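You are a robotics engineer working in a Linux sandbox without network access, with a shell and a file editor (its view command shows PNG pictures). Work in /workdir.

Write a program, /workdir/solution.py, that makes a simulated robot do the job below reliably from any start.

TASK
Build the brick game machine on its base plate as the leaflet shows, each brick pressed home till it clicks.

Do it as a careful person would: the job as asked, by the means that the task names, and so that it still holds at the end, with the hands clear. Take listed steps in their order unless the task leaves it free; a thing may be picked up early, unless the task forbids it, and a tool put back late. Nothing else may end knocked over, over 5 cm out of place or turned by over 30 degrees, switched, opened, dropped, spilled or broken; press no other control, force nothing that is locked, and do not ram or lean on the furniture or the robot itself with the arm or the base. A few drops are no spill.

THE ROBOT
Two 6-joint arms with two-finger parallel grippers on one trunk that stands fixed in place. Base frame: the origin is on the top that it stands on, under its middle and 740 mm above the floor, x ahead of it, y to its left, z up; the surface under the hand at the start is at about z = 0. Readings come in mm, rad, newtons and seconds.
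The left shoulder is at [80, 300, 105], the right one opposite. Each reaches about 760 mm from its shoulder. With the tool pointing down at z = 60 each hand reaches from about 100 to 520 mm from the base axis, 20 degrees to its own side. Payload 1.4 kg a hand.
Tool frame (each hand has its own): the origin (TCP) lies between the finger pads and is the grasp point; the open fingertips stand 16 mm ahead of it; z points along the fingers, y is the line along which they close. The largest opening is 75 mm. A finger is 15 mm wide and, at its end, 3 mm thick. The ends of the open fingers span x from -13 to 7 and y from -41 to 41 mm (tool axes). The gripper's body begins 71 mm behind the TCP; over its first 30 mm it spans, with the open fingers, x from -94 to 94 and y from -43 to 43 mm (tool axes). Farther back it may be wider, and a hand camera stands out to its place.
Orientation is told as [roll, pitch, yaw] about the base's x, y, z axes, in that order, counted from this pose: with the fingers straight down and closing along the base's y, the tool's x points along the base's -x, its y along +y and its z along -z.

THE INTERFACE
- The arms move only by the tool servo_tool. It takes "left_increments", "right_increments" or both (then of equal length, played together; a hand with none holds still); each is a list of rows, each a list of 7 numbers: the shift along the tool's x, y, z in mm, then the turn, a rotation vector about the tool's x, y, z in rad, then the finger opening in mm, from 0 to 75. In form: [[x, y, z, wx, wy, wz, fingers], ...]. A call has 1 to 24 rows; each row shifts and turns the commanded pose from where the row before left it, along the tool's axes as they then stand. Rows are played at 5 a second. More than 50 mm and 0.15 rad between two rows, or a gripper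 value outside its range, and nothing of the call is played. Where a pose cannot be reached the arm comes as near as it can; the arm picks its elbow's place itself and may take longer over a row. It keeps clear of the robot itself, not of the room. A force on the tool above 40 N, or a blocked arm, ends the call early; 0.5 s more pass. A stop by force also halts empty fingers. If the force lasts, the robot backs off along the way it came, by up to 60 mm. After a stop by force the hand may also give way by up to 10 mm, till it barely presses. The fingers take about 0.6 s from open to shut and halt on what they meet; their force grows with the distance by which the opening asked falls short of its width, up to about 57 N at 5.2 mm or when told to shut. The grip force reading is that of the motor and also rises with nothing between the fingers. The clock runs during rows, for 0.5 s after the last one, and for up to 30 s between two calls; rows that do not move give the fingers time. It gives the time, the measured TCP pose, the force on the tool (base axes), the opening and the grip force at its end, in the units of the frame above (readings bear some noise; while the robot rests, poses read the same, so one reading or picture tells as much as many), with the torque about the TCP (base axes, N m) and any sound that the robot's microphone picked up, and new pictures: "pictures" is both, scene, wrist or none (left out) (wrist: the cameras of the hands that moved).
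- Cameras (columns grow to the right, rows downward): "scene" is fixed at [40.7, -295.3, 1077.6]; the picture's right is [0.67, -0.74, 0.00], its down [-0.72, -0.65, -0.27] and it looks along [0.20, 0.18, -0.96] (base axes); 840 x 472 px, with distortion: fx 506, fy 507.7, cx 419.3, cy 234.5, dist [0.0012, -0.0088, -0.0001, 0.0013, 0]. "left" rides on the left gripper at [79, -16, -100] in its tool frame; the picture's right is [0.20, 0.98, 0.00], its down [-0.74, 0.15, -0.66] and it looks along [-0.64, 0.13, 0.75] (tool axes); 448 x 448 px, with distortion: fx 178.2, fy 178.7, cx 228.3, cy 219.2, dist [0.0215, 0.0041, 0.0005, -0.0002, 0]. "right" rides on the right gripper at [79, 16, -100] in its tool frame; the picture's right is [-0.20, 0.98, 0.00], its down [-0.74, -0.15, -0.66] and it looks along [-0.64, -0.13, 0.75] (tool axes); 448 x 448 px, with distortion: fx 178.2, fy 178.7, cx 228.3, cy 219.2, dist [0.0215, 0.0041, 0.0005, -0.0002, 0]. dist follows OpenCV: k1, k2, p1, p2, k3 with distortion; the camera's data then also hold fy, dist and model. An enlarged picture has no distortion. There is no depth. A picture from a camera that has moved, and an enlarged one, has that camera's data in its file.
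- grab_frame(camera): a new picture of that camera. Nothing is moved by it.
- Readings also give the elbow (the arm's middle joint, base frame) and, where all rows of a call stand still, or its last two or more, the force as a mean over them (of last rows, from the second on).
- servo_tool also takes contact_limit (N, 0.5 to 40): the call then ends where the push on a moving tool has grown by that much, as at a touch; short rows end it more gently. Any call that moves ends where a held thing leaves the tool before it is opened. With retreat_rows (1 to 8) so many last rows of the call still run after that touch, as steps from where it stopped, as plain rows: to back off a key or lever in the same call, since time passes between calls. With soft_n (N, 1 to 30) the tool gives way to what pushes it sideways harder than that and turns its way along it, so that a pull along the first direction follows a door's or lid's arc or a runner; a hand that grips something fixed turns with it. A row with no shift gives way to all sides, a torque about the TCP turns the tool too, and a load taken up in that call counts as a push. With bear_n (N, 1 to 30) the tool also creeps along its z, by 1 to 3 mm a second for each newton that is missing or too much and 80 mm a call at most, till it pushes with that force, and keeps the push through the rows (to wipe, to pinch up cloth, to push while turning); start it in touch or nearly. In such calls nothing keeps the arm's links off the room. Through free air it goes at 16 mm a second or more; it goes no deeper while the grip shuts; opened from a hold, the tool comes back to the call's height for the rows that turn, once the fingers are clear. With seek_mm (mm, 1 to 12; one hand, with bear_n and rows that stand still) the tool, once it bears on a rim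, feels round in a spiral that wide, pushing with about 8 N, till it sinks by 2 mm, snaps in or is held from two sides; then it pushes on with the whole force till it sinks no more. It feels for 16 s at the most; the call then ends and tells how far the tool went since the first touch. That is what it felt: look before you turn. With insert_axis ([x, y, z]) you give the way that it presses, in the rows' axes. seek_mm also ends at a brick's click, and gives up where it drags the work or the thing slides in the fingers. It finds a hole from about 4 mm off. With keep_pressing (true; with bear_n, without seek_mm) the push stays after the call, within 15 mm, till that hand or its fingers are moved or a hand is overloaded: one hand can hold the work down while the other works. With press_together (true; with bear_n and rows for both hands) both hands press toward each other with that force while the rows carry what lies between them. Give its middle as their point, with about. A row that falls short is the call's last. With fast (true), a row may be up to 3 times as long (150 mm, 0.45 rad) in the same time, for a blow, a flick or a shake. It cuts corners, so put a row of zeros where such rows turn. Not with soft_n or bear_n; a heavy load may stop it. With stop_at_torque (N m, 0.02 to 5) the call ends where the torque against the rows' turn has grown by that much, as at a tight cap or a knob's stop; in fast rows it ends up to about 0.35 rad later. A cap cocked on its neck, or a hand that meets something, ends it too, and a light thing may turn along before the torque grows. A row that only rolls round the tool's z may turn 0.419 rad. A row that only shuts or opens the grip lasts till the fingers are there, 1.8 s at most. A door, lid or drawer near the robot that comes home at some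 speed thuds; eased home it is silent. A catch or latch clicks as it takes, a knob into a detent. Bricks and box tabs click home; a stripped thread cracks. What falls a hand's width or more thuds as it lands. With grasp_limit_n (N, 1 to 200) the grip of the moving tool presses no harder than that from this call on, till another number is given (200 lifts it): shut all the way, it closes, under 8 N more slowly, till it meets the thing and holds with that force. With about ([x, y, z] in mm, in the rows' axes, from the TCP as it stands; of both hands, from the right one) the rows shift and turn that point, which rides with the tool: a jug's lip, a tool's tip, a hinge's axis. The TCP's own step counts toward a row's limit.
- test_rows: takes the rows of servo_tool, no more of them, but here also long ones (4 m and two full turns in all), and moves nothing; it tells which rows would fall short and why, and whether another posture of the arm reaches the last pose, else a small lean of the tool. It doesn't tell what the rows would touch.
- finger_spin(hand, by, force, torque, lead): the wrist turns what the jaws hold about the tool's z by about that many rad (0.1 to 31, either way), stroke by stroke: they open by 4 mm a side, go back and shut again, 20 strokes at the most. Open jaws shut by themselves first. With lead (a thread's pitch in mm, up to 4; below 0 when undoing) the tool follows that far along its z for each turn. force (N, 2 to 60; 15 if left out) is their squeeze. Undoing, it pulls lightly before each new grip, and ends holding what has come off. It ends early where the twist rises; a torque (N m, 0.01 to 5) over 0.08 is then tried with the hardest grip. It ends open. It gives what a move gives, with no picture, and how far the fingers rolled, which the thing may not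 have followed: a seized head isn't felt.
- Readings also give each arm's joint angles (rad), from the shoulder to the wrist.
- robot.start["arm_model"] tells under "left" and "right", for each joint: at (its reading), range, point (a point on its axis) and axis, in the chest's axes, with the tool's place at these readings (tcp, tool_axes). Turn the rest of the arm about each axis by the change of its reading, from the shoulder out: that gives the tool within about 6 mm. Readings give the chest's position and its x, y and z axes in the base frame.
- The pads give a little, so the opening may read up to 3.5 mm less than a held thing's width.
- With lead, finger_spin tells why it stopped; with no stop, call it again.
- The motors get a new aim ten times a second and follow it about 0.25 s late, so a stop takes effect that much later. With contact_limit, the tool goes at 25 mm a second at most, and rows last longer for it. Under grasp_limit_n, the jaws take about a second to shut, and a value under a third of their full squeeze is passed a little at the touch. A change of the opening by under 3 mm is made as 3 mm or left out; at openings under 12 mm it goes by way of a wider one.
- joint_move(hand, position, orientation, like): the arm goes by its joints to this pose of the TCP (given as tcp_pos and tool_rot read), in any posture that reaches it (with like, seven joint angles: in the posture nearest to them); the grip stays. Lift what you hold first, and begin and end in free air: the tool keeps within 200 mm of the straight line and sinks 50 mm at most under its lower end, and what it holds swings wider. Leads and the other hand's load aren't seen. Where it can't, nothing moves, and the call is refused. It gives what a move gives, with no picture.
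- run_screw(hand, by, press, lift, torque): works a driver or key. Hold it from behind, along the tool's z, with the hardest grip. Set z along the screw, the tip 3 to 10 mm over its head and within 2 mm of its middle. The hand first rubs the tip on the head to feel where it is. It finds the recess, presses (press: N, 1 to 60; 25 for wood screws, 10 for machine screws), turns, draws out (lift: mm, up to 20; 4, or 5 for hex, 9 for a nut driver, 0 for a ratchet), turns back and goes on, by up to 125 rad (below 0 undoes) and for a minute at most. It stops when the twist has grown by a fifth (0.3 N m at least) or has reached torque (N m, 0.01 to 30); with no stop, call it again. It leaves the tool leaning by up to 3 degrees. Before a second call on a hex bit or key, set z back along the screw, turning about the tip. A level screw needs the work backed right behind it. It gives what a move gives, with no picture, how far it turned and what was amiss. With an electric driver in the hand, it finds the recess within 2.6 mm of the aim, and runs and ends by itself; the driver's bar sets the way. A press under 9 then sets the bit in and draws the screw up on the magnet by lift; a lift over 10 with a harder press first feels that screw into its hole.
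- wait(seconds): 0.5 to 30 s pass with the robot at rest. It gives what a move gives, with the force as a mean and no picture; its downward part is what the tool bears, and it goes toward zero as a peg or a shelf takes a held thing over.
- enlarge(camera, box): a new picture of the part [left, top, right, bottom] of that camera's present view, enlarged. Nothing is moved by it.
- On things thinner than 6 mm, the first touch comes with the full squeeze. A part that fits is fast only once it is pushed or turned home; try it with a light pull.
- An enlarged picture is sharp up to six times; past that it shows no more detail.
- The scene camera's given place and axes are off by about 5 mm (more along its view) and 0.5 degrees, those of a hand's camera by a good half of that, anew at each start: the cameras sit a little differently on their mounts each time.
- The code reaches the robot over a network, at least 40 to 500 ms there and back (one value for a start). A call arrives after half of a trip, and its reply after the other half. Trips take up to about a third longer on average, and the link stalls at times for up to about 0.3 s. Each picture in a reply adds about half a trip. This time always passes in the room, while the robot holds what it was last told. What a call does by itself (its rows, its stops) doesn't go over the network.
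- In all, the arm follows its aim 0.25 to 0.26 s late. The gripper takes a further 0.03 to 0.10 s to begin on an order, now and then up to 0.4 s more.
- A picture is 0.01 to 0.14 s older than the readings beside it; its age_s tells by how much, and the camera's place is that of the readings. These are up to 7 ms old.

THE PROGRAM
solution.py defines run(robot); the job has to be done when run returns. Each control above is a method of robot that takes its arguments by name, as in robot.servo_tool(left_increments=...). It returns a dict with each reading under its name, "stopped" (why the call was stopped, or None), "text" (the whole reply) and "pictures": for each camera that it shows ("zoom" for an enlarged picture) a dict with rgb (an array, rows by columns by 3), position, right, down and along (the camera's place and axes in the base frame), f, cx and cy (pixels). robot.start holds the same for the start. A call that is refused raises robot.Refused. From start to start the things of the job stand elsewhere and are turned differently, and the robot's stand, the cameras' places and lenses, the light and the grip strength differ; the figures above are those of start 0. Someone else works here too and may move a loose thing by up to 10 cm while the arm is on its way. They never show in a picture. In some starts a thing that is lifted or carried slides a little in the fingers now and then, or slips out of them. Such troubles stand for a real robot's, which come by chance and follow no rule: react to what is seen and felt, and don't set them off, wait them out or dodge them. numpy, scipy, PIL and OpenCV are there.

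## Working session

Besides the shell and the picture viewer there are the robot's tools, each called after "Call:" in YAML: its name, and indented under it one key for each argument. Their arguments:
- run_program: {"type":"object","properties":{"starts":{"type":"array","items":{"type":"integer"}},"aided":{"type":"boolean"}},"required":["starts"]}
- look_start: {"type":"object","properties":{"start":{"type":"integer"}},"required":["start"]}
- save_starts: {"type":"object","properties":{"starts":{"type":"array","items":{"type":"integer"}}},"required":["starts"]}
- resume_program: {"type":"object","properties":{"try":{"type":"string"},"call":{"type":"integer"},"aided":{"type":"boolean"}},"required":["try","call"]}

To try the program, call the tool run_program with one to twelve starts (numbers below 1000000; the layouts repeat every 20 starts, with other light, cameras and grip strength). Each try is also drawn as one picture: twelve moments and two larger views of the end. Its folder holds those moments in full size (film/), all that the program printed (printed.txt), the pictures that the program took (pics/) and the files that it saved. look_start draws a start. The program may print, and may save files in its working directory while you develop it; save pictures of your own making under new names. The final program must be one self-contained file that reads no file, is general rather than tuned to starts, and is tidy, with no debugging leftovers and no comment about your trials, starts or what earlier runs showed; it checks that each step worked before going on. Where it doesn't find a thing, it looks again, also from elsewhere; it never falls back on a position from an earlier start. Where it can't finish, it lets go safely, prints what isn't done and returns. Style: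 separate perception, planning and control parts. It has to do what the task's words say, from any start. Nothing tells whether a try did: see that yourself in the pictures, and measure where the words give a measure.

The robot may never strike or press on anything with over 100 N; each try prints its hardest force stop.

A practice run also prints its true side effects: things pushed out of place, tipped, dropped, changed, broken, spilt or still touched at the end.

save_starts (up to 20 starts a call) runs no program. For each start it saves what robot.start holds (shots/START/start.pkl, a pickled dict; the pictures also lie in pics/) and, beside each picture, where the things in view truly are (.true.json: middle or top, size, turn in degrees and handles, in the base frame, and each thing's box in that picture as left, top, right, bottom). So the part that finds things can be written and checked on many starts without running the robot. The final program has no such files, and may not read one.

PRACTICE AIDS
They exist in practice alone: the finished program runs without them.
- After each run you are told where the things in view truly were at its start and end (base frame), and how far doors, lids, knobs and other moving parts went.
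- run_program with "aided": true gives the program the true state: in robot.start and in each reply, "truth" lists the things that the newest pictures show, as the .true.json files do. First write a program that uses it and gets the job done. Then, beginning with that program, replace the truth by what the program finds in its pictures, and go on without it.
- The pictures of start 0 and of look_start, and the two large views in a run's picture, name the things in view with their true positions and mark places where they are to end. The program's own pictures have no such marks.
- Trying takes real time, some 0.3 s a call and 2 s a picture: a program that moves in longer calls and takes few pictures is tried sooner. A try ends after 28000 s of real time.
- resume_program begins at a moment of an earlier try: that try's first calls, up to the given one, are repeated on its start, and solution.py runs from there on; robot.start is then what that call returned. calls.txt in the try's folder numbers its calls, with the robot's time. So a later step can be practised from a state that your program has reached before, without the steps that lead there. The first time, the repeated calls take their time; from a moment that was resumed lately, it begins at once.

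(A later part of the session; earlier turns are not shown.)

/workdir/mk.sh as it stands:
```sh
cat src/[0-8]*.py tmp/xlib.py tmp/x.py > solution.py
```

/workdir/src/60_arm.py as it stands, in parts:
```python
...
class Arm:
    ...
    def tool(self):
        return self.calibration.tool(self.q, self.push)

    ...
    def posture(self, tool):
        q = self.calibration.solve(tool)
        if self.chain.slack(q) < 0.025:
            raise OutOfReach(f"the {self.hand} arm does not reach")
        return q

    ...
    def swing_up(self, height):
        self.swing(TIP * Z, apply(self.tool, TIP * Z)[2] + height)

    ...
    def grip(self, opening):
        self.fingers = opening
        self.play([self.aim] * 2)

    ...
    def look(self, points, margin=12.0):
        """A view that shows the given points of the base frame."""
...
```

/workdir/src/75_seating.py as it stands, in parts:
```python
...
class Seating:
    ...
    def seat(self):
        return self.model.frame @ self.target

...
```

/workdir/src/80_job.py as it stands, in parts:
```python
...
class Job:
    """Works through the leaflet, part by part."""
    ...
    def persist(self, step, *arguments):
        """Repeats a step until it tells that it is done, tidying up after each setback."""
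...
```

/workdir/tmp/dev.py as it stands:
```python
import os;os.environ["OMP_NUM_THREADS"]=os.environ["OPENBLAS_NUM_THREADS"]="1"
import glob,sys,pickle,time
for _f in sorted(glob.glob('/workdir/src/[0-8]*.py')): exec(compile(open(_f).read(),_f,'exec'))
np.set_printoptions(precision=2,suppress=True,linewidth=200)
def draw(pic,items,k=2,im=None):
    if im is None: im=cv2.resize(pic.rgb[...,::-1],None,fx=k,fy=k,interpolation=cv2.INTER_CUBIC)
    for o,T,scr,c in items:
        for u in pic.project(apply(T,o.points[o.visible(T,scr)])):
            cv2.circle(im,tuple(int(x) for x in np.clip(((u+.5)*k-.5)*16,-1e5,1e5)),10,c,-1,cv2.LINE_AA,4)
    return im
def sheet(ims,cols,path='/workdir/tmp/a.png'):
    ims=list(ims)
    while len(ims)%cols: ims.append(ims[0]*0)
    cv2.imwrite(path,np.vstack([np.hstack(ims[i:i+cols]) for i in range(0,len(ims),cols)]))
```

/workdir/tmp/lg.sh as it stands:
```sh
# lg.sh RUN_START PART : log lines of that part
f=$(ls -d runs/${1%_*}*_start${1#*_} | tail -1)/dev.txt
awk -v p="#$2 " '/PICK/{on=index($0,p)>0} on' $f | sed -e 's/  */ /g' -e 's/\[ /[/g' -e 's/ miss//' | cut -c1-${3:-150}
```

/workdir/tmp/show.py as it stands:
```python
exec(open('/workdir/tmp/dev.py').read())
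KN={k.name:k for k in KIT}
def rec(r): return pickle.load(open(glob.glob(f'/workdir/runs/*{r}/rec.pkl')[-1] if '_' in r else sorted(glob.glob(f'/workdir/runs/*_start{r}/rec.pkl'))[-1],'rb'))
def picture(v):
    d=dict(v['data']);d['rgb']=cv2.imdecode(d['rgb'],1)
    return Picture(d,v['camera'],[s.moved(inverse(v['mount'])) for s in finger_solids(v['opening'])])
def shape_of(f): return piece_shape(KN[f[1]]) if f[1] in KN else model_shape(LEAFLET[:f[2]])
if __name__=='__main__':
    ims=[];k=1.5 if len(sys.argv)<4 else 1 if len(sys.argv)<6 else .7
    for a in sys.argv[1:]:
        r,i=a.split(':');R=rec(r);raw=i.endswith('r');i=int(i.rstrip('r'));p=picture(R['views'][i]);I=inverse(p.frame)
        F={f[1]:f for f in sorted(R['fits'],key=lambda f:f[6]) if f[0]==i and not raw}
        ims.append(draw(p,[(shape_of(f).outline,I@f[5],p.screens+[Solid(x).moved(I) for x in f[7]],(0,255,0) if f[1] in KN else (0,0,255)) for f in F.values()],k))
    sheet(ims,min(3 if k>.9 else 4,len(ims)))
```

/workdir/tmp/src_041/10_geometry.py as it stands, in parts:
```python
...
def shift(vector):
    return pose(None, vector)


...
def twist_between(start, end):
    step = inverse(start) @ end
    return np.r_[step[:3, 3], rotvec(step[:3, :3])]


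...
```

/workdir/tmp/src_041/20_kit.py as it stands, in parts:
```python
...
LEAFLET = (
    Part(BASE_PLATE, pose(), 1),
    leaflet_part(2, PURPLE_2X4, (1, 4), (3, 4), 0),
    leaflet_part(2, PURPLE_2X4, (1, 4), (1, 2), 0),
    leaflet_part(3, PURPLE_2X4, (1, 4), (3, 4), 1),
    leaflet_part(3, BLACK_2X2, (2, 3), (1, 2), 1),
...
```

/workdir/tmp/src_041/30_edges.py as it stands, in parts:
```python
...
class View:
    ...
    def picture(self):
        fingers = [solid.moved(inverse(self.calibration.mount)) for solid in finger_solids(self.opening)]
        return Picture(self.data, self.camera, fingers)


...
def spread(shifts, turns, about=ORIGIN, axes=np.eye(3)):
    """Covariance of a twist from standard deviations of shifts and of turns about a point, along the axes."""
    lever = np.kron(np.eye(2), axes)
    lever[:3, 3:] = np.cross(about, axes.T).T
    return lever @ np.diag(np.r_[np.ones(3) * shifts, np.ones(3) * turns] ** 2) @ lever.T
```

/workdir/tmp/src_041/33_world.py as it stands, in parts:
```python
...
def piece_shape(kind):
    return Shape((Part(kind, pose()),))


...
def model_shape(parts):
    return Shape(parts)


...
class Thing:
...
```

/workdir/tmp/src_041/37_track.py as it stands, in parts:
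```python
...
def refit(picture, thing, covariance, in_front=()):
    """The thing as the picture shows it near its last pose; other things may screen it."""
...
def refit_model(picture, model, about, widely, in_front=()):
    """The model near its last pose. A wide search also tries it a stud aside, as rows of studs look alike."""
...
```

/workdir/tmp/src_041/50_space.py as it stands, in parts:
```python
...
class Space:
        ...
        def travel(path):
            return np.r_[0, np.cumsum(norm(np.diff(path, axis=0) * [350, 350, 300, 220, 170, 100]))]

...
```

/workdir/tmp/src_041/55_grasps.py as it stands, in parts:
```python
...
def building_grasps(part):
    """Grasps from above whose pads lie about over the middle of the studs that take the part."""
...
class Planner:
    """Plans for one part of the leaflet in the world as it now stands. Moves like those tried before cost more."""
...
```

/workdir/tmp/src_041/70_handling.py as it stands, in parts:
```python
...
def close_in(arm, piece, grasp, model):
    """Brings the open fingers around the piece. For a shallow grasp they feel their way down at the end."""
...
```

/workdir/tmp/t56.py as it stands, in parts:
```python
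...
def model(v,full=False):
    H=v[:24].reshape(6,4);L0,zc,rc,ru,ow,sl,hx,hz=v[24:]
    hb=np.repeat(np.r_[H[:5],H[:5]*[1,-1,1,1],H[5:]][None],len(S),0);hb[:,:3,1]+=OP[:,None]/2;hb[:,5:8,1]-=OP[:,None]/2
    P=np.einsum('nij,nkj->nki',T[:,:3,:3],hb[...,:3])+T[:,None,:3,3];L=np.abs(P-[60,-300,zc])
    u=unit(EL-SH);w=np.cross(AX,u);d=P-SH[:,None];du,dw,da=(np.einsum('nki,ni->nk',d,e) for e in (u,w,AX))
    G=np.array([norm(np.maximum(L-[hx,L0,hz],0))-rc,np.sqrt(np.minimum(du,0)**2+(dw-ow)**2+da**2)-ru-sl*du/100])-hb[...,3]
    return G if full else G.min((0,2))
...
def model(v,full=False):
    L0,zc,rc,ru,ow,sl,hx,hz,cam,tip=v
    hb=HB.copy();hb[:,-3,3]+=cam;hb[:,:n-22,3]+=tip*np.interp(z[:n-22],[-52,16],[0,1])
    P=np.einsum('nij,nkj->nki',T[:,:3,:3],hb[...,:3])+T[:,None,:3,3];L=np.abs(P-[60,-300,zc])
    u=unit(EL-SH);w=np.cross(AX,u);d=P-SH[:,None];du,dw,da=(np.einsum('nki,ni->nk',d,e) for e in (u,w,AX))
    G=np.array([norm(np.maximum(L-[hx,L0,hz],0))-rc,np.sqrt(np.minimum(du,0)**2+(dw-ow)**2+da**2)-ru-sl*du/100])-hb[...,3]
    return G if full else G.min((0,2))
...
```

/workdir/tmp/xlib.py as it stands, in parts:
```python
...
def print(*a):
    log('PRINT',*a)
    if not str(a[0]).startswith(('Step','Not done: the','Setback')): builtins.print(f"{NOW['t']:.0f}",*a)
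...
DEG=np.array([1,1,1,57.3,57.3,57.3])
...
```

```bash
cd /workdir && cat src/70_handling.py && sed -n 1,122p src/55_grasps.py && sed -n 177,320p src/55_grasps.py
```

```text
# =============================================================================
# Control: taking a piece and setting it down
# =============================================================================

def confirm_piece(station, arm, piece):
    """Measures the piece from above. If it is not as planned for, the surroundings are looked at anew."""
    view = arm.look(piece.extremes, 28)
    found = [thing for thing in pieces_in(view, station.world.board, station.obstacles(), [piece.kind])
             if thing.score > 0.6 and norm(thing.centre - piece.centre) < 40]
    seen = min(found, key=lambda thing: norm(thing.centre - piece.centre), default=None)
    if seen is None or seen.kind is piece.kind and (piece.seen_closely and seen.score < piece.score
                                                    or seen.frame[2, 2] < -0.9 < piece.frame[2, 2]):
        kept = refit(view.picture(), piece, spread(5, 0.06, piece.shape.centre), [station.world.model])
        seen = kept if kept.score > GOOD_FIT + 0.08 else seen
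    if seen and seen.kind is piece.kind:
        frame = nearest_equal(piece.kind, seen.frame, piece.frame)
        if norm(seen.centre - piece.centre) < 18 and norm(twist_between(piece.frame, frame)[3:]) < 0.2:
            piece.frame = frame
            return
    station.world.pieces.remove(piece)
    if seen:
        seen.seen_closely = True
        station.world.renew([seen])
    else:
        station.look_around(piece.centre, piece.kind)
    raise Setback(f"the {piece.kind.name} does not lie as it was seen before")


def close_in(arm, piece, grasp, model):
    """Brings the open fingers around the piece. For a shallow grasp they feel their way down at the end."""
    tool, tips = piece.frame @ grasp.tool, shift(TIP * Z)
    upward = unit(Z - tool[2, 1] * tool[:3, 1])
    above = shift(upward * (piece.extremes[:, 2].max() - tip_corners(tool)[:, 2].min() + 3)) @ tool
    shallow = grasp.on_studs or piece.kind.height == PLATE_HEIGHT
    hover = 4.5 * (shallow and arm.chain.swings_steeply(piece.centre))
    arm.fingers = grasp.opening
    arm.slide(above)
    arm.align(tips, above @ tips, tolerances(1.5 if grasp.on_studs else 2.5, 4, 0.03, 0.03))
    if not grasp.on_studs:
        arm.slide(shift((2 + hover) * Z) @ tool)
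    tolerance = tolerances(0.7, 2, 0.02, 0.02) if grasp.on_studs else tolerances(1.2, 2, 0.02, 0.03)
    for leniency in (1.3, 1.3, 1.6, 2, 3):
        picture = arm.look(piece.extremes).picture()
        seen = refit(picture, piece, spread(2, 0.015, piece.shape.centre), [model])
        if seen.score < GOOD_FIT:
            seen = refit(picture, piece, spread(4, 0.06, piece.shape.centre), [model])
        if seen.score < FAIR_FIT:
            raise Setback(f"the {piece.kind.name} was lost from sight")
        piece.frame = seen.frame
        if within_tolerance(arm.misalignment(tips, piece.frame @ grasp.tool @ tips, tolerance, hover)[0], leniency):
            break
        arm.align(tips, piece.frame @ grasp.tool @ tips, tolerance, hover, 5)
    else:
        raise Setback(f"the fingers did not come into line with the {piece.kind.name}")
    if hover:
        arm.swing(TIP * Z, apply(piece.frame @ grasp.tool, TIP * Z)[2] - 3.5)
        arm.relax()
    elif shallow:
        arm.align(tips, shift(-1.5 * Z) @ piece.frame @ grasp.tool @ tips, tolerances(2, 0.8, 0.04, 0.05), tries=3)


def squared(held, grasp):
    """The held piece's pose, turned and slid so that the gripped faces lie flat on the pads."""
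    frame = shift(PADS) @ turn(np.cross(held.frame[:3, :3] @ grasp.across, Y)) @ shift(-PADS) @ held.frame
    return shift(-Y * apply(frame, held.kind.centre)[1]) @ frame


def measure_hold(arm, picture, in_front=()):
    """Measures how the piece sits in the fingers, and tells whether the picture shows that."""
    if not arm.has_load:
        raise Setback(f"the {arm.held.kind.name} is not in the fingers")
    flat = not arm.grasp.on_studs and arm.opening < arm.grasp.width + 1
    frame = squared(arm.held, arm.grasp) if flat else arm.held.frame
    piece, axes, pads = Thing(arm.held.shape, arm.tool @ frame), frame[:3, :3].T, apply(inverse(frame), PADS)
    seen = refit(picture, piece, spread([1, 0.5, 0.7], [0.01, 0.03, 0.02], pads, axes), in_front)
    if seen.score < max(arm.held.score - 0.08, GOOD_FIT):
        turns = np.maximum([0.04, 0.2, 0.06], 0.4 * norm(arm.grasp.skew))
        seen = max(seen, refit(picture, piece, spread([4, 1, 4], turns, pads, axes), in_front), key=lambda thing: thing.score)
    if seen.score >= FAIR_FIT:
        arm.held = Thing(seen.shape, inverse(arm.tool) @ seen.frame, min(seen.score, 0.8))
    return seen.score >= FAIR_FIT


def pick_up(station, move):
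    arm, piece, grasp, space = move.arm, move.piece, move.grasp, station.space(move.arm)
    above = arm.posture(shift(STANDOFF * Z) @ piece.frame @ grasp.tool)
    roomy = space.room_clearance(above, FULL_OPENING) > 12 and space.own_clearance(above, FULL_OPENING) > 25
    station.travel(arm, above, FULL_OPENING if roomy else grasp.opening)
    confirm_piece(station, arm, piece)
    close_in(arm, piece, grasp, station.world.model)
    arm.grip(0)
    if not -3 < arm.opening - grasp.width < 1 + 22 * norm(grasp.skew):
        raise Setback(f"the fingers closed to {arm.opening:.0f} mm on the {piece.kind.name}")
    station.world.pieces.remove(piece)
    arm.held, arm.grasp = Thing(piece.shape, inverse(arm.tool) @ piece.frame, 0.8), grasp
    if arm.opening < grasp.width + 1:
        arm.held.frame = squared(arm.held, grasp)
    arm.rise(STANDOFF)
    if not measure_hold(arm, arm.look(arm.load.extremes).picture()):
        raise Setback(f"the {piece.kind.name} sits askew in the fingers")


def set_down(station, arm, spots):
    """Lays the held piece on the first of the spots that the arm can serve, and looks how it came to lie."""
    shape, opening = arm.held.shape, min(arm.opening + 12, FULL_OPENING)
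    tool = station.space(arm).release_pose(arm.held, opening, spots)
    if tool is None:
        raise Setback(f"there is no place to set the {shape.kind.name} down")
    station.travel(arm, arm.posture(shift(30 * Z) @ tool))
    arm.slide(shift(3 * Z) @ tool)
    arm.swing(arm.held.centre, apply(tool, arm.held.centre)[2] - 1.5)
    arm.relax()
    piece, arm.held = Thing(shape, arm.tool @ arm.held.frame), None
    station.world.pieces.append(piece)
    arm.grip(opening)
    arm.rise(STANDOFF)
    arm.grip(FULL_OPENING)
    found = pieces_in(arm.look(piece.extremes, 28), station.world.board, station.obstacles(), [shape.kind])
    found = [thing for thing in found if thing.score > 0.6 and thing.kind is shape.kind and thing.coincides(piece, 30)]
    station.world.pieces.remove(piece)
    station.world.renew(found)
    if not found:
        station.look_around(piece.centre, shape.kind)


# =============================================================================
# Planning: grasps, and the way of each piece from the table to its place
# =============================================================================

STANDOFF = 42.0
SET_DOWN_COST = 6.0
EASY_COST = 13.0
FINGER_CONE = np.concatenate([height * (0.3 * ring(8) + Z) for height in (0, 15, 30, 45)])


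@dataclass(eq=False)
class Grasp:
    tool: np.ndarray  # in the piece's frame
    width: float
    facing: int       # the side of the piece that the camera is on
    pitch: float      # lean of the tool about the line along which the fingers close
    on_studs: bool = False
    skew: tuple = (0, 0, 0)  # the turn that the closing fingers will give the piece

    @property
    def across(self):
        """The piece's axis between the faces that are gripped."""
        return rot(self.skew).T @ self.tool[:3, 1]

    @property
    def opening(self):
        """For the approach. A grasp of the studs begins with the fingertips on the piece's top."""
        return self.width + 4 if self.on_studs else min(FULL_OPENING, self.width + 14 + 22 * norm(self.skew))

    @property
    def release(self):
        return self.width + (2.5 if self.on_studs else 6)


def facings(kind):
    """Index, yaw and gripped width for each side that a piece can be taken from."""
    count = 16 if kind.form == "round" else 4
    for index in range(count):
        if index % 2 or kind.form != "slope":
            yield index, 2 * np.pi * index / count, 2 * kind.half[1 - index % 2]


def tip_corners(tool):
    return apply(tool, [(x, 0, TIP) for x in (FINGER_SECTIONS[0][1], 6.5)])


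def engaged_studs(part):
    """The studs that the part is pressed onto, in its own frame."""
    studs = apply(inverse(part.frame), np.concatenate([apply(other.frame, other.kind.studs) for other in LEAFLET]))
    return studs[(np.abs(studs) < [*part.kind.half, 1]).all(1)]


@functools.cache
def building_grasps(part):
    """Grasps from above whose pads lie about over the middle of the studs that take the part."""
    kind, middle = part.kind, engaged_studs(part).mean(0)
    lopsided = norm(middle) > 1
    loads = [0.6 * middle, -0.6 * middle] if lopsided else [middle]
    depths = (2, 1.5) if kind.height == PLATE_HEIGHT else (4, 11) if lopsided else (5, 8.5)
    grasps = []
    for (facing, yaw, width), pitch, load in itertools.product(facings(kind), np.arange(-0.75, 0.5, 0.15), loads):
        holds = [(width, *depths, False)]
        if len(kind.studs) == 2 and facing % 2 and abs(pitch) < 0.35:
            holds.append((PITCH + 2 * STUD_RADIUS, 1.5, kind.height + 0.6, True))
        for gripped, pad, lowest, on_studs in holds:
            tool = tool_pose(load, yaw, pitch)
            tool = tool @ shift([-0.5, -load @ tool[:3, 1], pad - TIP])
            tool[2, 3] += lowest - tip_corners(tool)[:, 2].min()
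            grasps.append(Grasp(tool, gripped, facing, pitch, on_studs))
    return grasps


@functools.cache
def moving_grasps(kind):
    """Grasps from all around, with the fingertips short of the faces that the piece may lie on."""
    inner = Solid(box([*-kind.half, 0], [*kind.half, kind.height])).planes
    inner[:, 3] += np.where(np.abs(inner[:, 2]) > 0.5, 1.0 if kind.height == PLATE_HEIGHT else 6.0, 4.0)
    grasps = []
    for (facing, yaw, width), pitch in itertools.product(facings(kind), np.radians(np.arange(-180, 180, 10))):
        tool = tool_pose(kind.centre, yaw, pitch) @ shift([-0.5, 0, 4 - TIP])
        ahead = inner[inner[:, :3] @ tool[:3, 2] > 0.3]
        excess = (tip_corners(tool) @ ahead[:, :3].T + ahead[:, 3]) / (ahead[:, :3] @ tool[:3, 2])
        grasps.append(Grasp(tool @ shift(-Z * max(0, excess.max())), width, facing, pitch))
    return grasps


def skewed(grasps, piece):
    """For a piece in a tight place: the narrow grasps, turned a little about the vertical."""
    middle = shift(piece.kind.centre)
    return [replace(grasp, tool=middle @ turn(skew) @ inverse(middle) @ grasp.tool, skew=skew)
            for grasp in grasps if grasp.width < 40 for skew in np.outer([-0.35, -0.18, 0.18, 0.35], piece.frame[2, :3])]


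def away_from_neighbours(part, others):
    """The level way, in the model's axes, that leads from the part away from those beside it."""
    def blocked(way):
        points = apply(part.frame, part.kind.studs * (X + Y) + PLATE_HEIGHT / 4 * Z) + way * PITCH * 0.6
        return any((other.kind.solid.distance(apply(inverse(other.frame), points)) < 0).any() for other in others)

    return sum((-way for way in (X, Y, -X, -Y) if blocked(way)), ORIGIN)


def upright_edges(parts, level):
    """Points along the parts' upright edges, as far as these stand above a level."""
    corners = np.concatenate([apply(part.frame, part.kind.solid.corners) for part in parts])
    points = (corners[:, None] - np.outer(np.arange(0, BRICK_HEIGHT, 2), Z)).reshape(-1, 3)
    return points[points[:, 2] > level + 1]


def filled(parts, points):
    """Whether one of the points lies in one of the parts."""
    return any((part.kind.solid.distance(apply(inverse(part.frame), points)) < 0.5).any() for part in parts)


def juts_out(part):
    """Whether there is air below the studs that take the part, so that a hard push would pry its bearer off."""
    foot = apply(part.frame, engaged_studs(part)[0])
    return not all(filled(LEAFLET, foot - depth * Z) for depth in np.arange(1, foot[2], PLATE_HEIGHT))



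@dataclass
class Move:
    """Take a piece, then build it in or, if a spot is given, set it down there."""
    cost: float
    piece: Thing
    arm: object
    grasp: Grasp
    spot: np.ndarray = None


def cheapest_first(moves):
    return sorted((move for move in moves if move.cost < np.inf), key=lambda move: move.cost)


def least_cost(moves):
    return min((move.cost for move in moves), default=np.inf)


class Planner:
    """Plans for one part of the leaflet in the world as it now stands. Moves like those tried before cost more."""

    def __init__(self, arms, world, part, tried=()):
        self.arms, self.world, self.part, self.kind, self.tried = arms, world, part, part.kind, tried
        self.exact = {arm: Space(arm, arms, world, world.things) for arm in arms}
        self.open_side = away_from_neighbours(part, world.model.shape.parts)
        self.edges = upright_edges(world.model.shape.parts, part.frame[2, 3])
        self.building_cost = functools.cache(self._building_cost)

    def seat(self, arm, grasp, held=None):
        """Cost and pose of the best of the equal ways to seat a piece. One that is held already gets more leeway."""
        lenient, tool_in_piece = (1, inverse(held.frame)) if held else (0, grasp.tool)
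        slack = LEAST_SLACK - 0.03 * lenient
        space, load = self.exact[arm], engaged_studs(self.part).mean(0)
        best = np.inf, None
        for target in equal_poses(self.kind, self.part.frame):
            tool, to_tool = self.world.model.frame @ target @ tool_in_piece, inverse(target @ tool_in_piece)
            point, edges = apply(to_tool @ self.part.frame, load), apply(to_tool, self.edges)
            off_load = abs((apply(tool, point) - apply(tool, (TIP - 4) * Z)) @ np.cross(Z, tool[:3, 1]))
            q = space.posture(tool, slack)
            if off_load > 6.5 or q is None or space.posture(shift(30 * Z) @ tool, slack) is None:
                continue
            # The pads give, so the shut fingers would come down on a neighbour that is flush with the gripped faces.
            edge_gap = finger_edge_gap(edges[np.abs(np.abs(edges[:, 1]) - grasp.width / 2) < 2]) + 1.5 * lenient
            aim, gap = pressing_aim(arm.chain, q, point, HARDEST_PRESS), space.clearance(q, grasp.release)
            if arm.chain.slack(aim) > slack - 0.04 and gap > -0.9 * lenient and edge_gap > 0.8:
                strain = (norm(arm.chain.jacobian(q, point)[2, 3:]) / 60) ** 2 + off_load / 4 + 0.15 / arm.chain.slack(q)
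                to_eye = to_tool[:3, :3].T @ unit(arm.calibration.mount[:3, 3] - point)
                poor_view = 30 * max(0, 0.55 - to_eye[2]) + 5 * max(0, -to_eye @ self.open_side)
                cramped = 2 / (1 + gap) + 4 / (1 + edge_gap)
                best = min(best, (strain + poor_view + cramped, target), key=lambda option: option[0])
        return best

    def _building_cost(self, arm, grasp):
        return self.seat(arm, grasp)[0] + 3 * grasp.on_studs + (grasp.width > 40)

    def _handicap(self, arm, grasp, frame):
        likeness = [(0.4 + 0.6 * np.exp(-(wrap(move.grasp.pitch - grasp.pitch) / 0.3) ** 2))
                    * (1 if norm(move.piece.frame[:3, 3] - frame[:3, 3]) < 30 else 0.6)
                    for move in self.tried if move.arm is arm and move.grasp.facing == grasp.facing]
        return sum(likeness) ** 2

    def _hold_cost(self, space, frame, grasp):
        tool, opening = frame @ grasp.tool, grasp.opening
        lean, roll = 1 + tool[2, 2], abs(tool[2, 1])
        if lean > 0.5 or roll > (0.2 if self.kind.form == "round" else 0.47):
            return np.inf
        if grasp.on_studs and (frame[2, 2] < 0.995 or not space.arm.chain.swings_steeply(frame[:3, 3])):
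            return np.inf
        q, above = space.posture(tool), space.posture(shift(STANDOFF * Z) @ tool)
        if q is None or above is None or space.room_clearance(q, opening) < -3:
            return np.inf
        gap = space.room_clearance(space.arm.calibration.solve(shift(3 * Z) @ tool), opening)
        own_gap = min(space.own_clearance(q, opening), space.own_clearance(above, opening))
        if gap < 0.5 or own_gap < -5 or space.room_clearance(above, opening) < 3:
            return np.inf
        awkward = 4 * lean + roll * (30 if self.kind.height == PLATE_HEIGHT else 8) + 8 * norm(grasp.skew)
        cramped = 6 / (1 + gap) + max(0, 25 - own_gap) / 2.5 + 0.1 / space.arm.chain.slack(q)
        return awkward + cramped + self._handicap(space.arm, grasp, frame)

    def _holds(self, spaces, frame, grasps):
        """The cost of each arm and grasp that can take a piece lying at this pose."""
        costs = {(space.arm, grasp): self._hold_cost(space, frame, grasp) for space in spaces for grasp in grasps}
        return {hold: cost for hold, cost in costs.items() if cost < np.inf}

    def _direct(self, spaces, piece):
        holds = self._holds(spaces, piece.frame, building_grasps(self.part))
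        return [Move(cost + self.building_cost(*hold), piece, *hold) for hold, cost in holds.items()]

    def _by_way_of_table(self, spaces, piece):
        """The first moves of series that set the piece down once, twice or three times before it is built in."""
        def first_moves(holds, goals):
            for (arm, grasp), cost in holds.items():
                options = [(to_go + there_cost + 20 * wrap(grasp.pitch - other.pitch) ** 2, spot)
                           for to_go, spot, there in goals for (other_arm, other), there_cost in there.items()
                           if arm is other_arm and grasp.facing == other.facing and abs(wrap(grasp.pitch - other.pitch)) < 0.36]
                to_go, spot = min(options, key=lambda option: option[0], default=(np.inf, None))
                yield Move(cost + SET_DOWN_COST + to_go, piece, arm, grasp, spot)

        places, grasps = free_places(self.arms, self.world, piece), moving_grasps(self.kind)
        start = self._holds(spaces, piece.frame, grasps + skewed(grasps, piece))
        goals = [(least_cost(self._direct(spaces, Thing(piece.shape, spot))), spot)
                 for spot in spots_at(places, piece.shape.rests[:1])]
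        goals = [(cost, spot, self._holds(spaces, spot, grasps)) for cost, spot in goals if cost < np.inf]
        yield list(first_moves(start, goals))
        if start:
            stops = [(spot, self._holds(spaces, spot, grasps)) for spot in spots_at(places, piece.shape.all_rests)]
            for _ in range(2):
                goals = [(least_cost(first_moves(holds, goals)), spot, holds) for spot, holds in stops]
                yield list(first_moves(start, goals))

    def moves(self):
        """Moves with any of the pieces of the part's kind, the best first."""
        spaces = {piece: [Space(arm, self.arms, self.world, [t for t in self.world.things if t is not piece], 2.0)
                          for arm in self.arms] for piece in self.world.pieces if piece.kind is self.kind}
        direct = {piece: self._direct(spaces[piece], piece) for piece in spaces}
        yield from cheapest_first(move for moves in direct.values() for move in moves if move.cost <= EASY_COST)
        for piece in sorted(direct, key=lambda piece: least_cost(direct[piece])):
            others = [move for move in direct[piece] if move.cost > EASY_COST]
            for detours in self._by_way_of_table(spaces[piece], piece):
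                yield from cheapest_first(others + detours)
                others = []


def best_heading(arms, world):
    """The base plate's pose, of its four equal ones, in which the parts are easiest to seat."""
    def effort(frame):
        total = 0
        for count, part in enumerate(LEAFLET[1:], 1):
            planner = Planner(arms, World(world.board, Thing(model_shape(LEAFLET[:count]), frame)), part)
            grasps = [grasp for grasp in building_grasps(part) if grasp.facing < 4 and -0.7 < grasp.pitch < 0.2]
            costs = [min(planner.building_cost(arm, grasp) for grasp in grasps) for arm in arms]
            total += min(*costs, 100) + 0.3 * min(max(costs), 10)
        return total - 8 * frame[0, 1]

    return min(equal_poses(BASE_PLATE, world.model.frame), key=effort)
```

```bash
cd /workdir && cat > tmp/x.py <<'E'
LIMIT=3600;RESUME=('041_start519',1327);DEVLOOK=False
def _build(j):
    j.persist(j.prepare)
    w=j.world;part=LEAFLET[13]
    w.model.shape=model_shape(LEAFLET[:13])
    pl=Planner(j.arms,w,part)
    arm=j.arms[0] if j.arms[0].hand=='left' else j.arms[1]
    c,g=min(((pl.seat(arm,g),g) for g in building_grasps(part)),key=lambda o:o[0][0])
    piece=Thing(piece_shape(part.kind),w.model.frame@c[1],.8)
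    j.station.travel(arm,arm.posture(shift(30*Z)@piece.frame@g.tool),g.opening)
    pic=arm.look(w.model.extremes).picture()
    w.model.frame=refit_model(pic,w.model,part.frame[:3,3],True).frame
    piece.frame=w.model.frame@c[1]
    close_in(arm,piece,g,w.model)
    pic=arm.look(piece.extremes,10).picture()
    m=refit_model(pic,w.model,part.frame[:3,3],False,[piece]);p=refit(pic,piece,spread(1,.02,piece.shape.centre),[])
    print('rel',twist_between(m.frame@c[1],p.frame)*DEG,m.score,p.score)
    arm.grip(0);print('grip',arm.opening,j.station.sounds)
    for _ in range(5):
        arm.swing_up(3);print('up',arm.tool[2,3],arm.force,j.station.sounds)
        arm.look(piece.extremes,20)
    raise KeyboardInterrupt
Job.build=_build
E
sh mk.sh
```

```text
(no output)
```

Call:
resume_program:
  try: "041_start519"
  call: 1327

```text
start 519: the program ran to its end; ended at 1879 s after 21 calls; force stops 0; side effects: cabinet is still touched; picture: runs/043_start519/film.png
truly, at the start (base frame, mm): grey base plate middle [366.0, 6.0, 14.0], turned 68.0 degrees; purple two-by-four brick middle [426.0, 350.0, 21.0], turned -15.0 degrees; purple two-by-four brick middle [238.0, 382.0, 21.0], turned 162.0 degrees; black two-by-two brick middle [313.0, 110.0, 21.0], turned 118.0 degrees; purple two-by-four brick middle [500.0, 312.0, 21.0], turned -110.0 degrees; purple one-by-two brick middle [302.0, -390.0, 21.0], turned -2.0 degrees; purple one-by-two brick middle [240.0, 25.0, 21.0], turned 174.0 degrees; purple two-by-four brick middle [508.0, 31.0, 21.0], turned 114.0 degrees; purple two-by-four brick middle [322.0, 204.0, 21.0], turned 92.0 degrees; purple one-by-four brick middle [209.0, -234.0, 12.0], turned -86.0 degrees; teal two-by-four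 sloped brick middle [319.0, -286.0, 21.0], turned -26.0 degrees; black two-by-four building plate middle [466.0, -260.0, 14.0], turned 15.0 degrees; red round brick middle [114.0, 186.0, 12.0], turned 128.0 degrees; white one-by-two building plate middle [170.0, -126.0, 5.0], turned -71.0 degrees; teal two-by-four brick middle [363.0, -165.0, 21.0], turned -78.0 degrees; purple one-by-four brick middle [239.0, 129.0, 21.0], turned -125.0 degrees
truly, at the end (base frame, mm): grey base plate middle [359.0, 16.0, 26.0], turned 68.0 degrees; purple two-by-four brick middle [376.0, 9.0, 36.0], turned -112.0 degrees; purple two-by-four brick middle [346.0, 20.0, 41.0], turned 68.0 degrees; black two-by-two brick middle [348.0, 17.0, 60.0], turned 159.0 degrees; purple two-by-four brick middle [371.0, 24.0, 78.0], turned 159.0 degrees; purple one-by-two brick middle [340.0, -5.0, 58.0], turned 159.0 degrees; purple one-by-two brick middle [357.0, 39.0, 62.0], turned 159.0 degrees; purple two-by-four brick middle [359.0, -6.0, 75.0], turned -21.0 degrees; purple two-by-four brick middle [378.0, 6.0, 55.0], turned 68.0 degrees; purple one-by-four brick middle [209.0, -234.0, 12.0], turned -86.0 degrees; teal two-by-four sloped brick middle [368.0, 6.0, 95.0], turned 159.0 degrees; black two-by-four building plate middle [337.0, 18.0, 94.0], turned 68.0 degrees; red round brick middle [339.0, 43.0, 112.0], turned 79.0 degrees; white one-by-two building plate middle [325.0, 5.0, 100.0], turned 68.0 degrees; teal two-by-four brick middle [363.0, -165.0, 21.0], turned -78.0 degrees; purple one-by-four brick middle [390.0, -2.0, 91.0], turned -112.0 degrees
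1868 rel [-1.01 -0.81  1.14  1.28 -0.11  0.08] 0.6173918641469777 0.6255253840156211
1871 grip 13.9 []
1872 up 112.44785817058315 [ 5.5 -4.6 -0.3] ['pop']
1874 up 116.41664093225418 [ 4.  -3.2 -0.9] ['pop']
1876 up 121.22935406201094 [ 3.6 -3.7 -0.5] ['pop']
1877 up 124.03660102356548 [ 3.4 -3.9 -1.9] ['pop']
1879 up 128.1405789810676 [ 4.7 -4.   0. ] ['pop']
1879 LIMIT
built 12 t 1879 cpu 3
```

```bash
cd /workdir
echo 'LIMIT=3600;RESUME=None;DEVLOOK=False' > tmp/x.py; python3 tmp/sm.py 037 040 041 | tr ' ' '\n' | awk '/^0[0-9][0-9]_/{r=$0} /X/{print r,$0}' | cut -c1-120 | head -60; grep -h STOPPED -B2 -A3 runs/041_*/dev.txt | sed -e 's/  */ /g' | cut -c1-170
```

```text
037_301: 7R6ppppCXFf!f!CF(insp)
037_303: 12R3X1ppppCFf!CF(insp)
037_303: 16R4ppXpCFf!f!CF(insp)
037_309: 7LX1C3ppCpp(insp)
037_309: 12L5ppXp4ppp{moved}(find)(insp)
037_315:{FORCE} 16R4pppppppp5pppp3ppppp4pppppp4pppppp6pppXp8pppppppp8ppppppppCFf!f!f!f!f!(insp)
037_315:{FORCE} 17L3ppppCFf!f!f!f!CFf!f!f!XXXCXF(insp){The
040_400: 6R13pppppppCpXCF(insp)
040_406: 12R3X1pppppCpCF(insp)
040_414: 7R6ppppppCXFf!f!f!f!f!CF(insp)
040_414: 12R2X1pppppCFCF(insp)
040_415: 4L6pXpCCF(insp)
040_417: 6RX4ppCppf!f!f!CF(insp)
041_501: 7R5ppppXf!CFf!f!f!f!CF(insp)
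041_502: 12R1X3p{a
041_504: 15R6pppXp{a
041_506: 12R3p4pppXXpCFCF(insp)
041_509: 6R4X1ppCppf!f!f!CF(insp)
041_512: 12R4p4pp4pXXp{a
041_514: 12R3p2X4X1ppppCFCF(insp)
041_519: 12L5XXp{a
041_519: 12R1X6p{a
[764 c464 v142] push 3.5 miss [ 0.32 -0.28 4.27 -0.49 0.2 -0.4 ] 0.64 0.72 F [-0.1 0. 5.1] W [ 351.4 -101.3 52.5] [ 0.4 -1. ] d-0.1
[767 c466 v143] push 17.0 miss [ 0.31 -0.28 3. -0.71 0.06 -0.38] 0.65 0.72 F [-3. 3.7 16.6] W [349.4 -99.7 49.9] [-0.2 -1.3] d-0.1
[769 c467 v143] STOPPED stopped in row 3 (left hand): the force on the tool passed its limit at 40 N (the readings are from after the stop); the commanded pose is now the
[775 c472 v144] caugh 0 miss [ 0.18 -0.09 0.88 -0.68 -0.01 -0.11] 0.65 0.73 F [ 1.6 -1.7 -1.6] W [ 351.3 -101.7 53.5] [ 0.8 -0.8] d0.5
[788 c480 v144] SEATED purple 2x4 brick
[805 c490 v145] tip 4.0 F [ 4.4 -3.2 7.7] [-16.4 -2.3 64.7]
--
[1573 c1158 v339] push 22.0 miss [-0.04 -0.01 3.01 -2.17 0.31 -0.52] 0.60 0.67 F [-2.4 2.9 20. ] W [348.4 10.1 124. ] [-0.5 -1.3] d-0.2
[1574 c1159 v339] HEARD click | ['push', 'press']
[1574 c1159 v339] STOPPED stopped in row 3 (left hand): the force on the tool passed its limit at 40 N (the readings are from after the stop); the commanded pose is now t
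[1583 c1166 v339] SEATED purple 2x4 plate
[1583 c1166 v339] PRINT Step 11: the purple 2x4 plate is on
[1583 c1166 v339] inspect_model
--
[264 c137 v53] push 17.0 miss [ 0.24 -0.07 4.42 0.43 0.62 0.07] 0.71 0.83 F [-2.8 -0.7 18.9] W [ 417.1 -208.4 14.8] [ 0. -0.5] d-0.3
[266 c138 v53] HEARD click | ['push', 'press']
[266 c138 v53] STOPPED stopped in row 6 (right hand): the force on the tool passed its limit at 42 N (the readings are from after the stop); the commanded pose is now the
[275 c145 v53] SEATED purple 2x4 brick
[275 c145 v53] PRINT Step 2: the purple 2x4 brick is on
[275 c145 v53] PICK #2 purple 2x4 brick [ 510. -233. 21.] y98 t1 s0.90 right own 197 cost 3.4 facing 3 pitch -0.30 studs False skew 0.00 None
```

```bash
cd /workdir && for r in 037_303 040_406 040_414 041_502 041_514 041_519 041_506 041_512; do echo == $r; sh tmp/lg.sh $r 12 120 | grep -B3 -A1 'HEARD pop' ; done
```

```text
== 037_303
[1076 c805 v218] land 0 [-0.2 1.69 6.44 0.35 -0.27 -0.23] 0.78 0.65 F [-1.1 -2.5 0.9] W [309.1 -16.8 80.2] [-0.4 -0.7] d
[1078 c807 v219] land 0 [-0.01 -0.42 5.31 -0.14 -0.23 -0.24] 0.71 0.67 F [0.4 1.8 0.8] W [309.4 -17.1 79.8] [-0.3 -0.6] 
[1080 c809 v220] land 0 [-0.2 0.1 8.33 0.31 0.31 -0.41] 0.75 0.66 F [1.3 1.3 1.5] W [308.2 -16.2 79.7] [-0.3 -0.8] d0.1
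[1084 c812 v220] HEARD pop | ['lower', 'swing']
[1084 c813 v221] land 0 [0.06 0.34 4.32 -0.54 -0.26 -0.5 ] 0.71 0.66 F [-4.1 -5.6 1.2] W [308. -16.3 79.5] [-0.3 -0.4] d
== 040_406
[1328 c953 v260] land 0 [-0.14 0.2 6.92 0.34 -0.49 -0.61] 0.73 0.66 F [-0.7 -1.1 0.2] W [223.8 -178.9 79.1] [-0. -0.8] d
[1330 c955 v261] land 0 [1.06 -1.52 6.97 1.8 0.14 -0.91] 0.76 0.67 F [-0.9 -1.1 0.4] W [224. -179.4 78.9] [0.1 -0.8] d0.
[1331 c957 v262] land 0 [0.13 0.45 7.19 1.78 0.89 -0.49] 0.74 0.66 F [0. -0.3 0. ] W [224.3 -179.4 78.9] [0.1 -0.8] d0.0
[1336 c960 v262] HEARD pop | ['lower', 'swing']
[1336 c961 v263] land 0 [0.3 0.96 3.46 -1.14 0.13 -0.53] 0.73 0.58 F [-2.2 -4.1 3.2] W [222.4 -179.3 78.7] [0.2 0.3] d-0
== 040_414
[1552 c996 v259] appro 0 [1.68 -1.73 32.08 -0.52 0.14 -0.88] 0.70 0.75 F [6.9 2.5 2.5] W [335.7 -227.3 79.6] [-0.1 -0.5]
[1560 c1002 v260] land 0 [1.56 0.57 6.08 -0.61 -0.81 0.66] 0.68 0.65 F [-4.1 -0.4 -0.2] W [335.8 -229.7 79.5] [0.1 -0.7]
[1562 c1004 v261] land 0 [0.39 -0.09 6.79 -0.99 -0.76 1.06] 0.67 0.64 F [0.6 0.4 -0.5] W [335.6 -228.9 79.1] [0. -0.9] d
[1566 c1007 v261] HEARD pop | ['lower', 'swing']
[1566 c1008 v262] land 0 [0.45 -0.98 3.7 1.21 -0.39 1.17] 0.70 0.55 F [-5.7 -0.5 3.2] W [334.1 -228.5 79.4] [-0.2 0.2] d
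== 041_502
[1241 c788 v215] held 24.2 0.66 [0.25 1.38 -0.01 1.45 -0.23 -1.17]
[1245 c790 v216] appro 4.0 [2.3 -0.34 29.29 0.7 -1.48 0.7 ] 0.69 0.74 F [-5. -4.9 -3.7] W [316.2 -130.5 79.4] [-0.2 -0. 
[1252 c795 v217] land 0 [-0.42 -1.56 7.61 -0.52 0.52 -0.42] 0.70 0.63 F [-0.6 -1.3 0.8] W [315.4 -131. 79.6] [-0.1 -0.5]
[1254 c796 v217] HEARD pop | ['nudge', '<lambda>']
[1254 c797 v218] land 0 [-0.43 -0.31 5.62 -0.43 -0.17 -0.14] 0.71 0.60 F [0.9 -0.1 0.3] W [315.5 -131.7 79. ] [0. 0.1] d
== 041_514
[1563 c1018 v255] offset [0. 0.15] after [-0.5 -0.9]
[1563 c1019 v256] land 0 [-0.36 -1.05 9.17 -0.54 0.37 -0.78] 0.68 0.54 F [1.4 -0.3 -2.9] W [339.2 -222.8 79.8] [0.3 -0.5
[1565 c1021 v257] land 0 [2.14 1.77 11.49 -1.67 -0.58 -0.01] 0.69 0.53 F [-3.1 -1. -1.2] W [340. -225.6 78.9] [0.3 -0.6]
[1567 c1022 v257] HEARD pop | ['nudge', '<lambda>']
[1567 c1023 v258] land 0 [-2.87 -1.23 4.2 -0.12 0.29 -1.07] 0.65 0.53 F [-0.9 -0.9 -0.4] W [339.1 -222.3 80. ] [0.2 -0.2
[1568 c1025 v259] land 0 [3.14 2.33 7.04 -0.5 -0.06 -0.23] 0.66 0.53 F [-2.6 0.4 -1.4] W [339.7 -225. 79.5] [0.3 -0.2] d
[1570 c1027 v260] land 0 [-1.48 -0.83 6.74 -0.6 0.02 -1.1 ] 0.64 0.51 F [-3.4 -1.3 -2.3] W [338.9 -222. 79.4] [0.3 -0.3]
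[1572 c1029 v261] land 0 [-0.02 0.27 6.93 -0.52 -0.13 -0.66] 0.65 0.54 F [-3.8 -1.8 -2.2] W [339.3 -223.8 79.2] [0.3 -0.
[1574 c1030 v261] HEARD pop | ['lower', 'swing']
[1574 c1031 v262] land 0 [-0.01 0.12 3.13 0.25 0.44 -0.63] 0.63 0.53 F [-6.5 -2.3 -0.2] W [339.2 -223.8 79.6] [0.4 -0.2]
== 041_519
[1028 c742 v221] land 0 [-0.33 -1. 6.03 0.38 -0.06 0.08] 0.68 0.66 F [0.8 -1.3 0.9] W [322.5 5.7 79.4] [0.6 -0.4] d-0.0
[1030 c744 v222] land 0 [0.25 0.3 6.04 0.52 -0.26 0.07] 0.69 0.67 F [0.5 -0.6 0.3] W [322.2 5.8 79.4] [0.6 -0.4] d-0.1
[1033 c747 v223] land 0 [0.16 0.36 4.4 0.13 -0.06 0.09] 0.69 0.64 F [-1.3 1.8 3.1] W [321.4 5.3 79.5] [0.5 -0.2] d0.0
[1035 c748 v223] HEARD pop, pop | ['push', 'press']
[1035 c749 v224] push 3.5 [0.16 0.39 4.39 0.04 0.06 0.21] 0.69 0.63 F [-0.7 0. 3.8] W [321.4 5.8 78.9] [0.5 -0.3] d-0.1
--
[1116 c806 v232] held 24.2 0.50 [-0.04 -0.97 -0.91 -1.23 0.03 0.43]
[1122 c808 v233] appro 0 [-2.08 -1.2 33.72 -1.26 -0.22 0.2 ] 0.68 0.70 F [-6. -6.9 -4.3] W [322.8 4. 79.3] [0.1 -0. ] d0
[1127 c812 v234] land 0 [1.23 1.81 7.12 0.11 -0.84 -0.33] 0.74 0.68 F [-3. -4.6 -1.1] W [323. 3.8 79.9] [0. 0.] d-0.0
[1128 c813 v234] HEARD pop | ['nudge', '<lambda>']
[1128 c814 v235] land 0 [3.04 -0.31 6.46 -0.24 -0.04 -0.25] 0.72 0.65 F [1.5 2.8 1.5] W [323.2 3.2 79.5] [0.1 0.3] d0.1
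== 041_506
[1458 c1017 v298] push 3.5 [-0.04 -0.02 2.08 0.71 0.01 0.04] 0.76 0.64 F [-3. -1.1 3.6] W [220.9 -165.3 79.9] [0.2 -0.4]
[1460 c1019 v299] push 5.0 [0. 0.04 0.22 1.21 0.16 0.08] 0.72 0.63 F [-1.8 -2.7 3.8] W [220.6 -165.3 79.7] [0.3 -0.4] d-
[1463 c1021 v300] push 7.0 [-0. -0.02 0.11 1.05 0.19 0.02] 0.66 0.63 F [-3.2 -3.8 8. ] W [220.5 -165.1 79.6] [0.3 -0.5] 
[1466 c1022 v300] HEARD pop, pop | ['push', 'press']
[1466 c1023 v301] push 9.0 [0.01 0.03 0.2 0.76 0.43 0.16] 0.69 0.64 F [-1.9 -2.7 11.1] W [220.4 -165.1 79.4] [0.3 -0.5] 
== 041_512
[913 c767 v240] land 0 [0.08 0.52 8.4 0.44 1.42 -0.31] 0.79 0.67 F [1.2 0.5 -0.1] W [304.2 -88.7 79.3] [-0.3 -0.3] d-0.2
[916 c770 v241] land 0 [0.3 0.38 4.04 -0.49 0.83 -0.37] 0.78 0.67 F [-2.1 -1.5 2.7] W [304.5 -88.7 79.6] [-0.3 -0.1] d-0
[918 c772 v242] push 3.5 [0.26 0.41 4.04 -0.54 0.97 -0.24] 0.78 0.68 F [-1.4 -2.1 4.3] W [304.1 -88.2 79.6] [-0.2 -0. ] 
[921 c773 v242] HEARD pop, pop | ['push', 'press']
[921 c774 v243] push 5.0 [0.23 0.45 3.94 -0.67 1.04 -0.09] 0.78 0.67 F [-2.5 -2.9 5.4] W [303.7 -88.4 79.3] [-0.2 -0.1] 
```

```bash
cd /workdir && python3 tmp/show.py 504:334r 504:335r 504:338r
```

```text
(no output)
```

View /workdir/tmp/a.png

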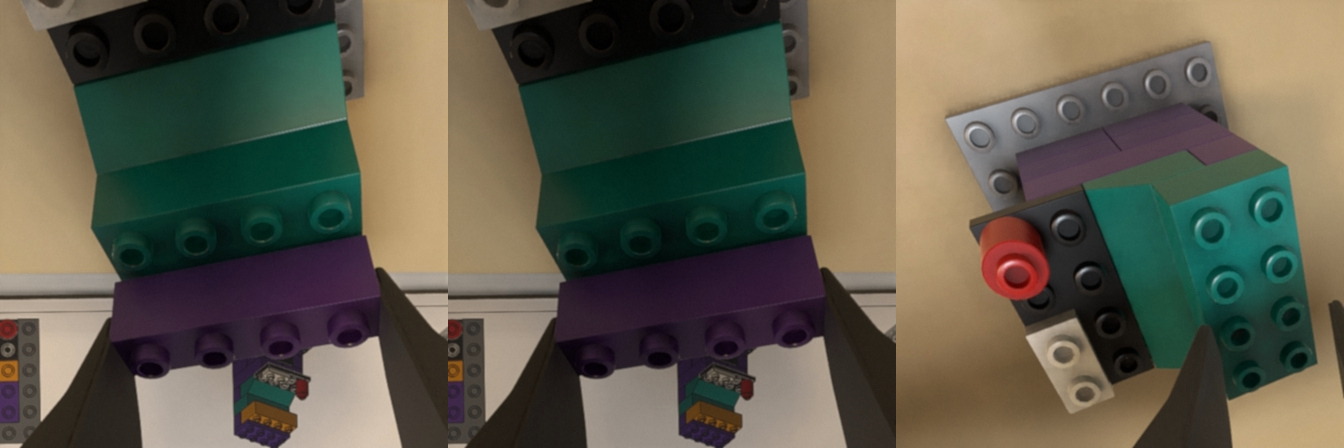

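```bash
cd /workdir && cat > tmp/t90.py <<'E'
import sys
sys.argv=['x'];__name__='m'
exec(open('/workdir/tmp/show.py').read())
R=rec('041_start504')
ims=[cv2.imdecode(R['views'][i]['data']['rgb'],1)[...,::-1] for i in (326,334,335,336,350,360)]
print([i.shape for i in ims])
out=[]
for im in ims:
    s=im.shape[0];out.append(cv2.resize(im[int(.05*s):int(.6*s),int(.1*s):int(.9*s)],(600,412),interpolation=cv2.INTER_CUBIC))
cv2.imwrite('/workdir/tmp/a.png',np.vstack([np.hstack(out[:3]),np.hstack(out[3:])]))
E
python3 tmp/t90.py
```

```text
[(448, 448, 3), (448, 448, 3), (448, 448, 3), (448, 448, 3), (448, 448, 3), (448, 448, 3)]
```

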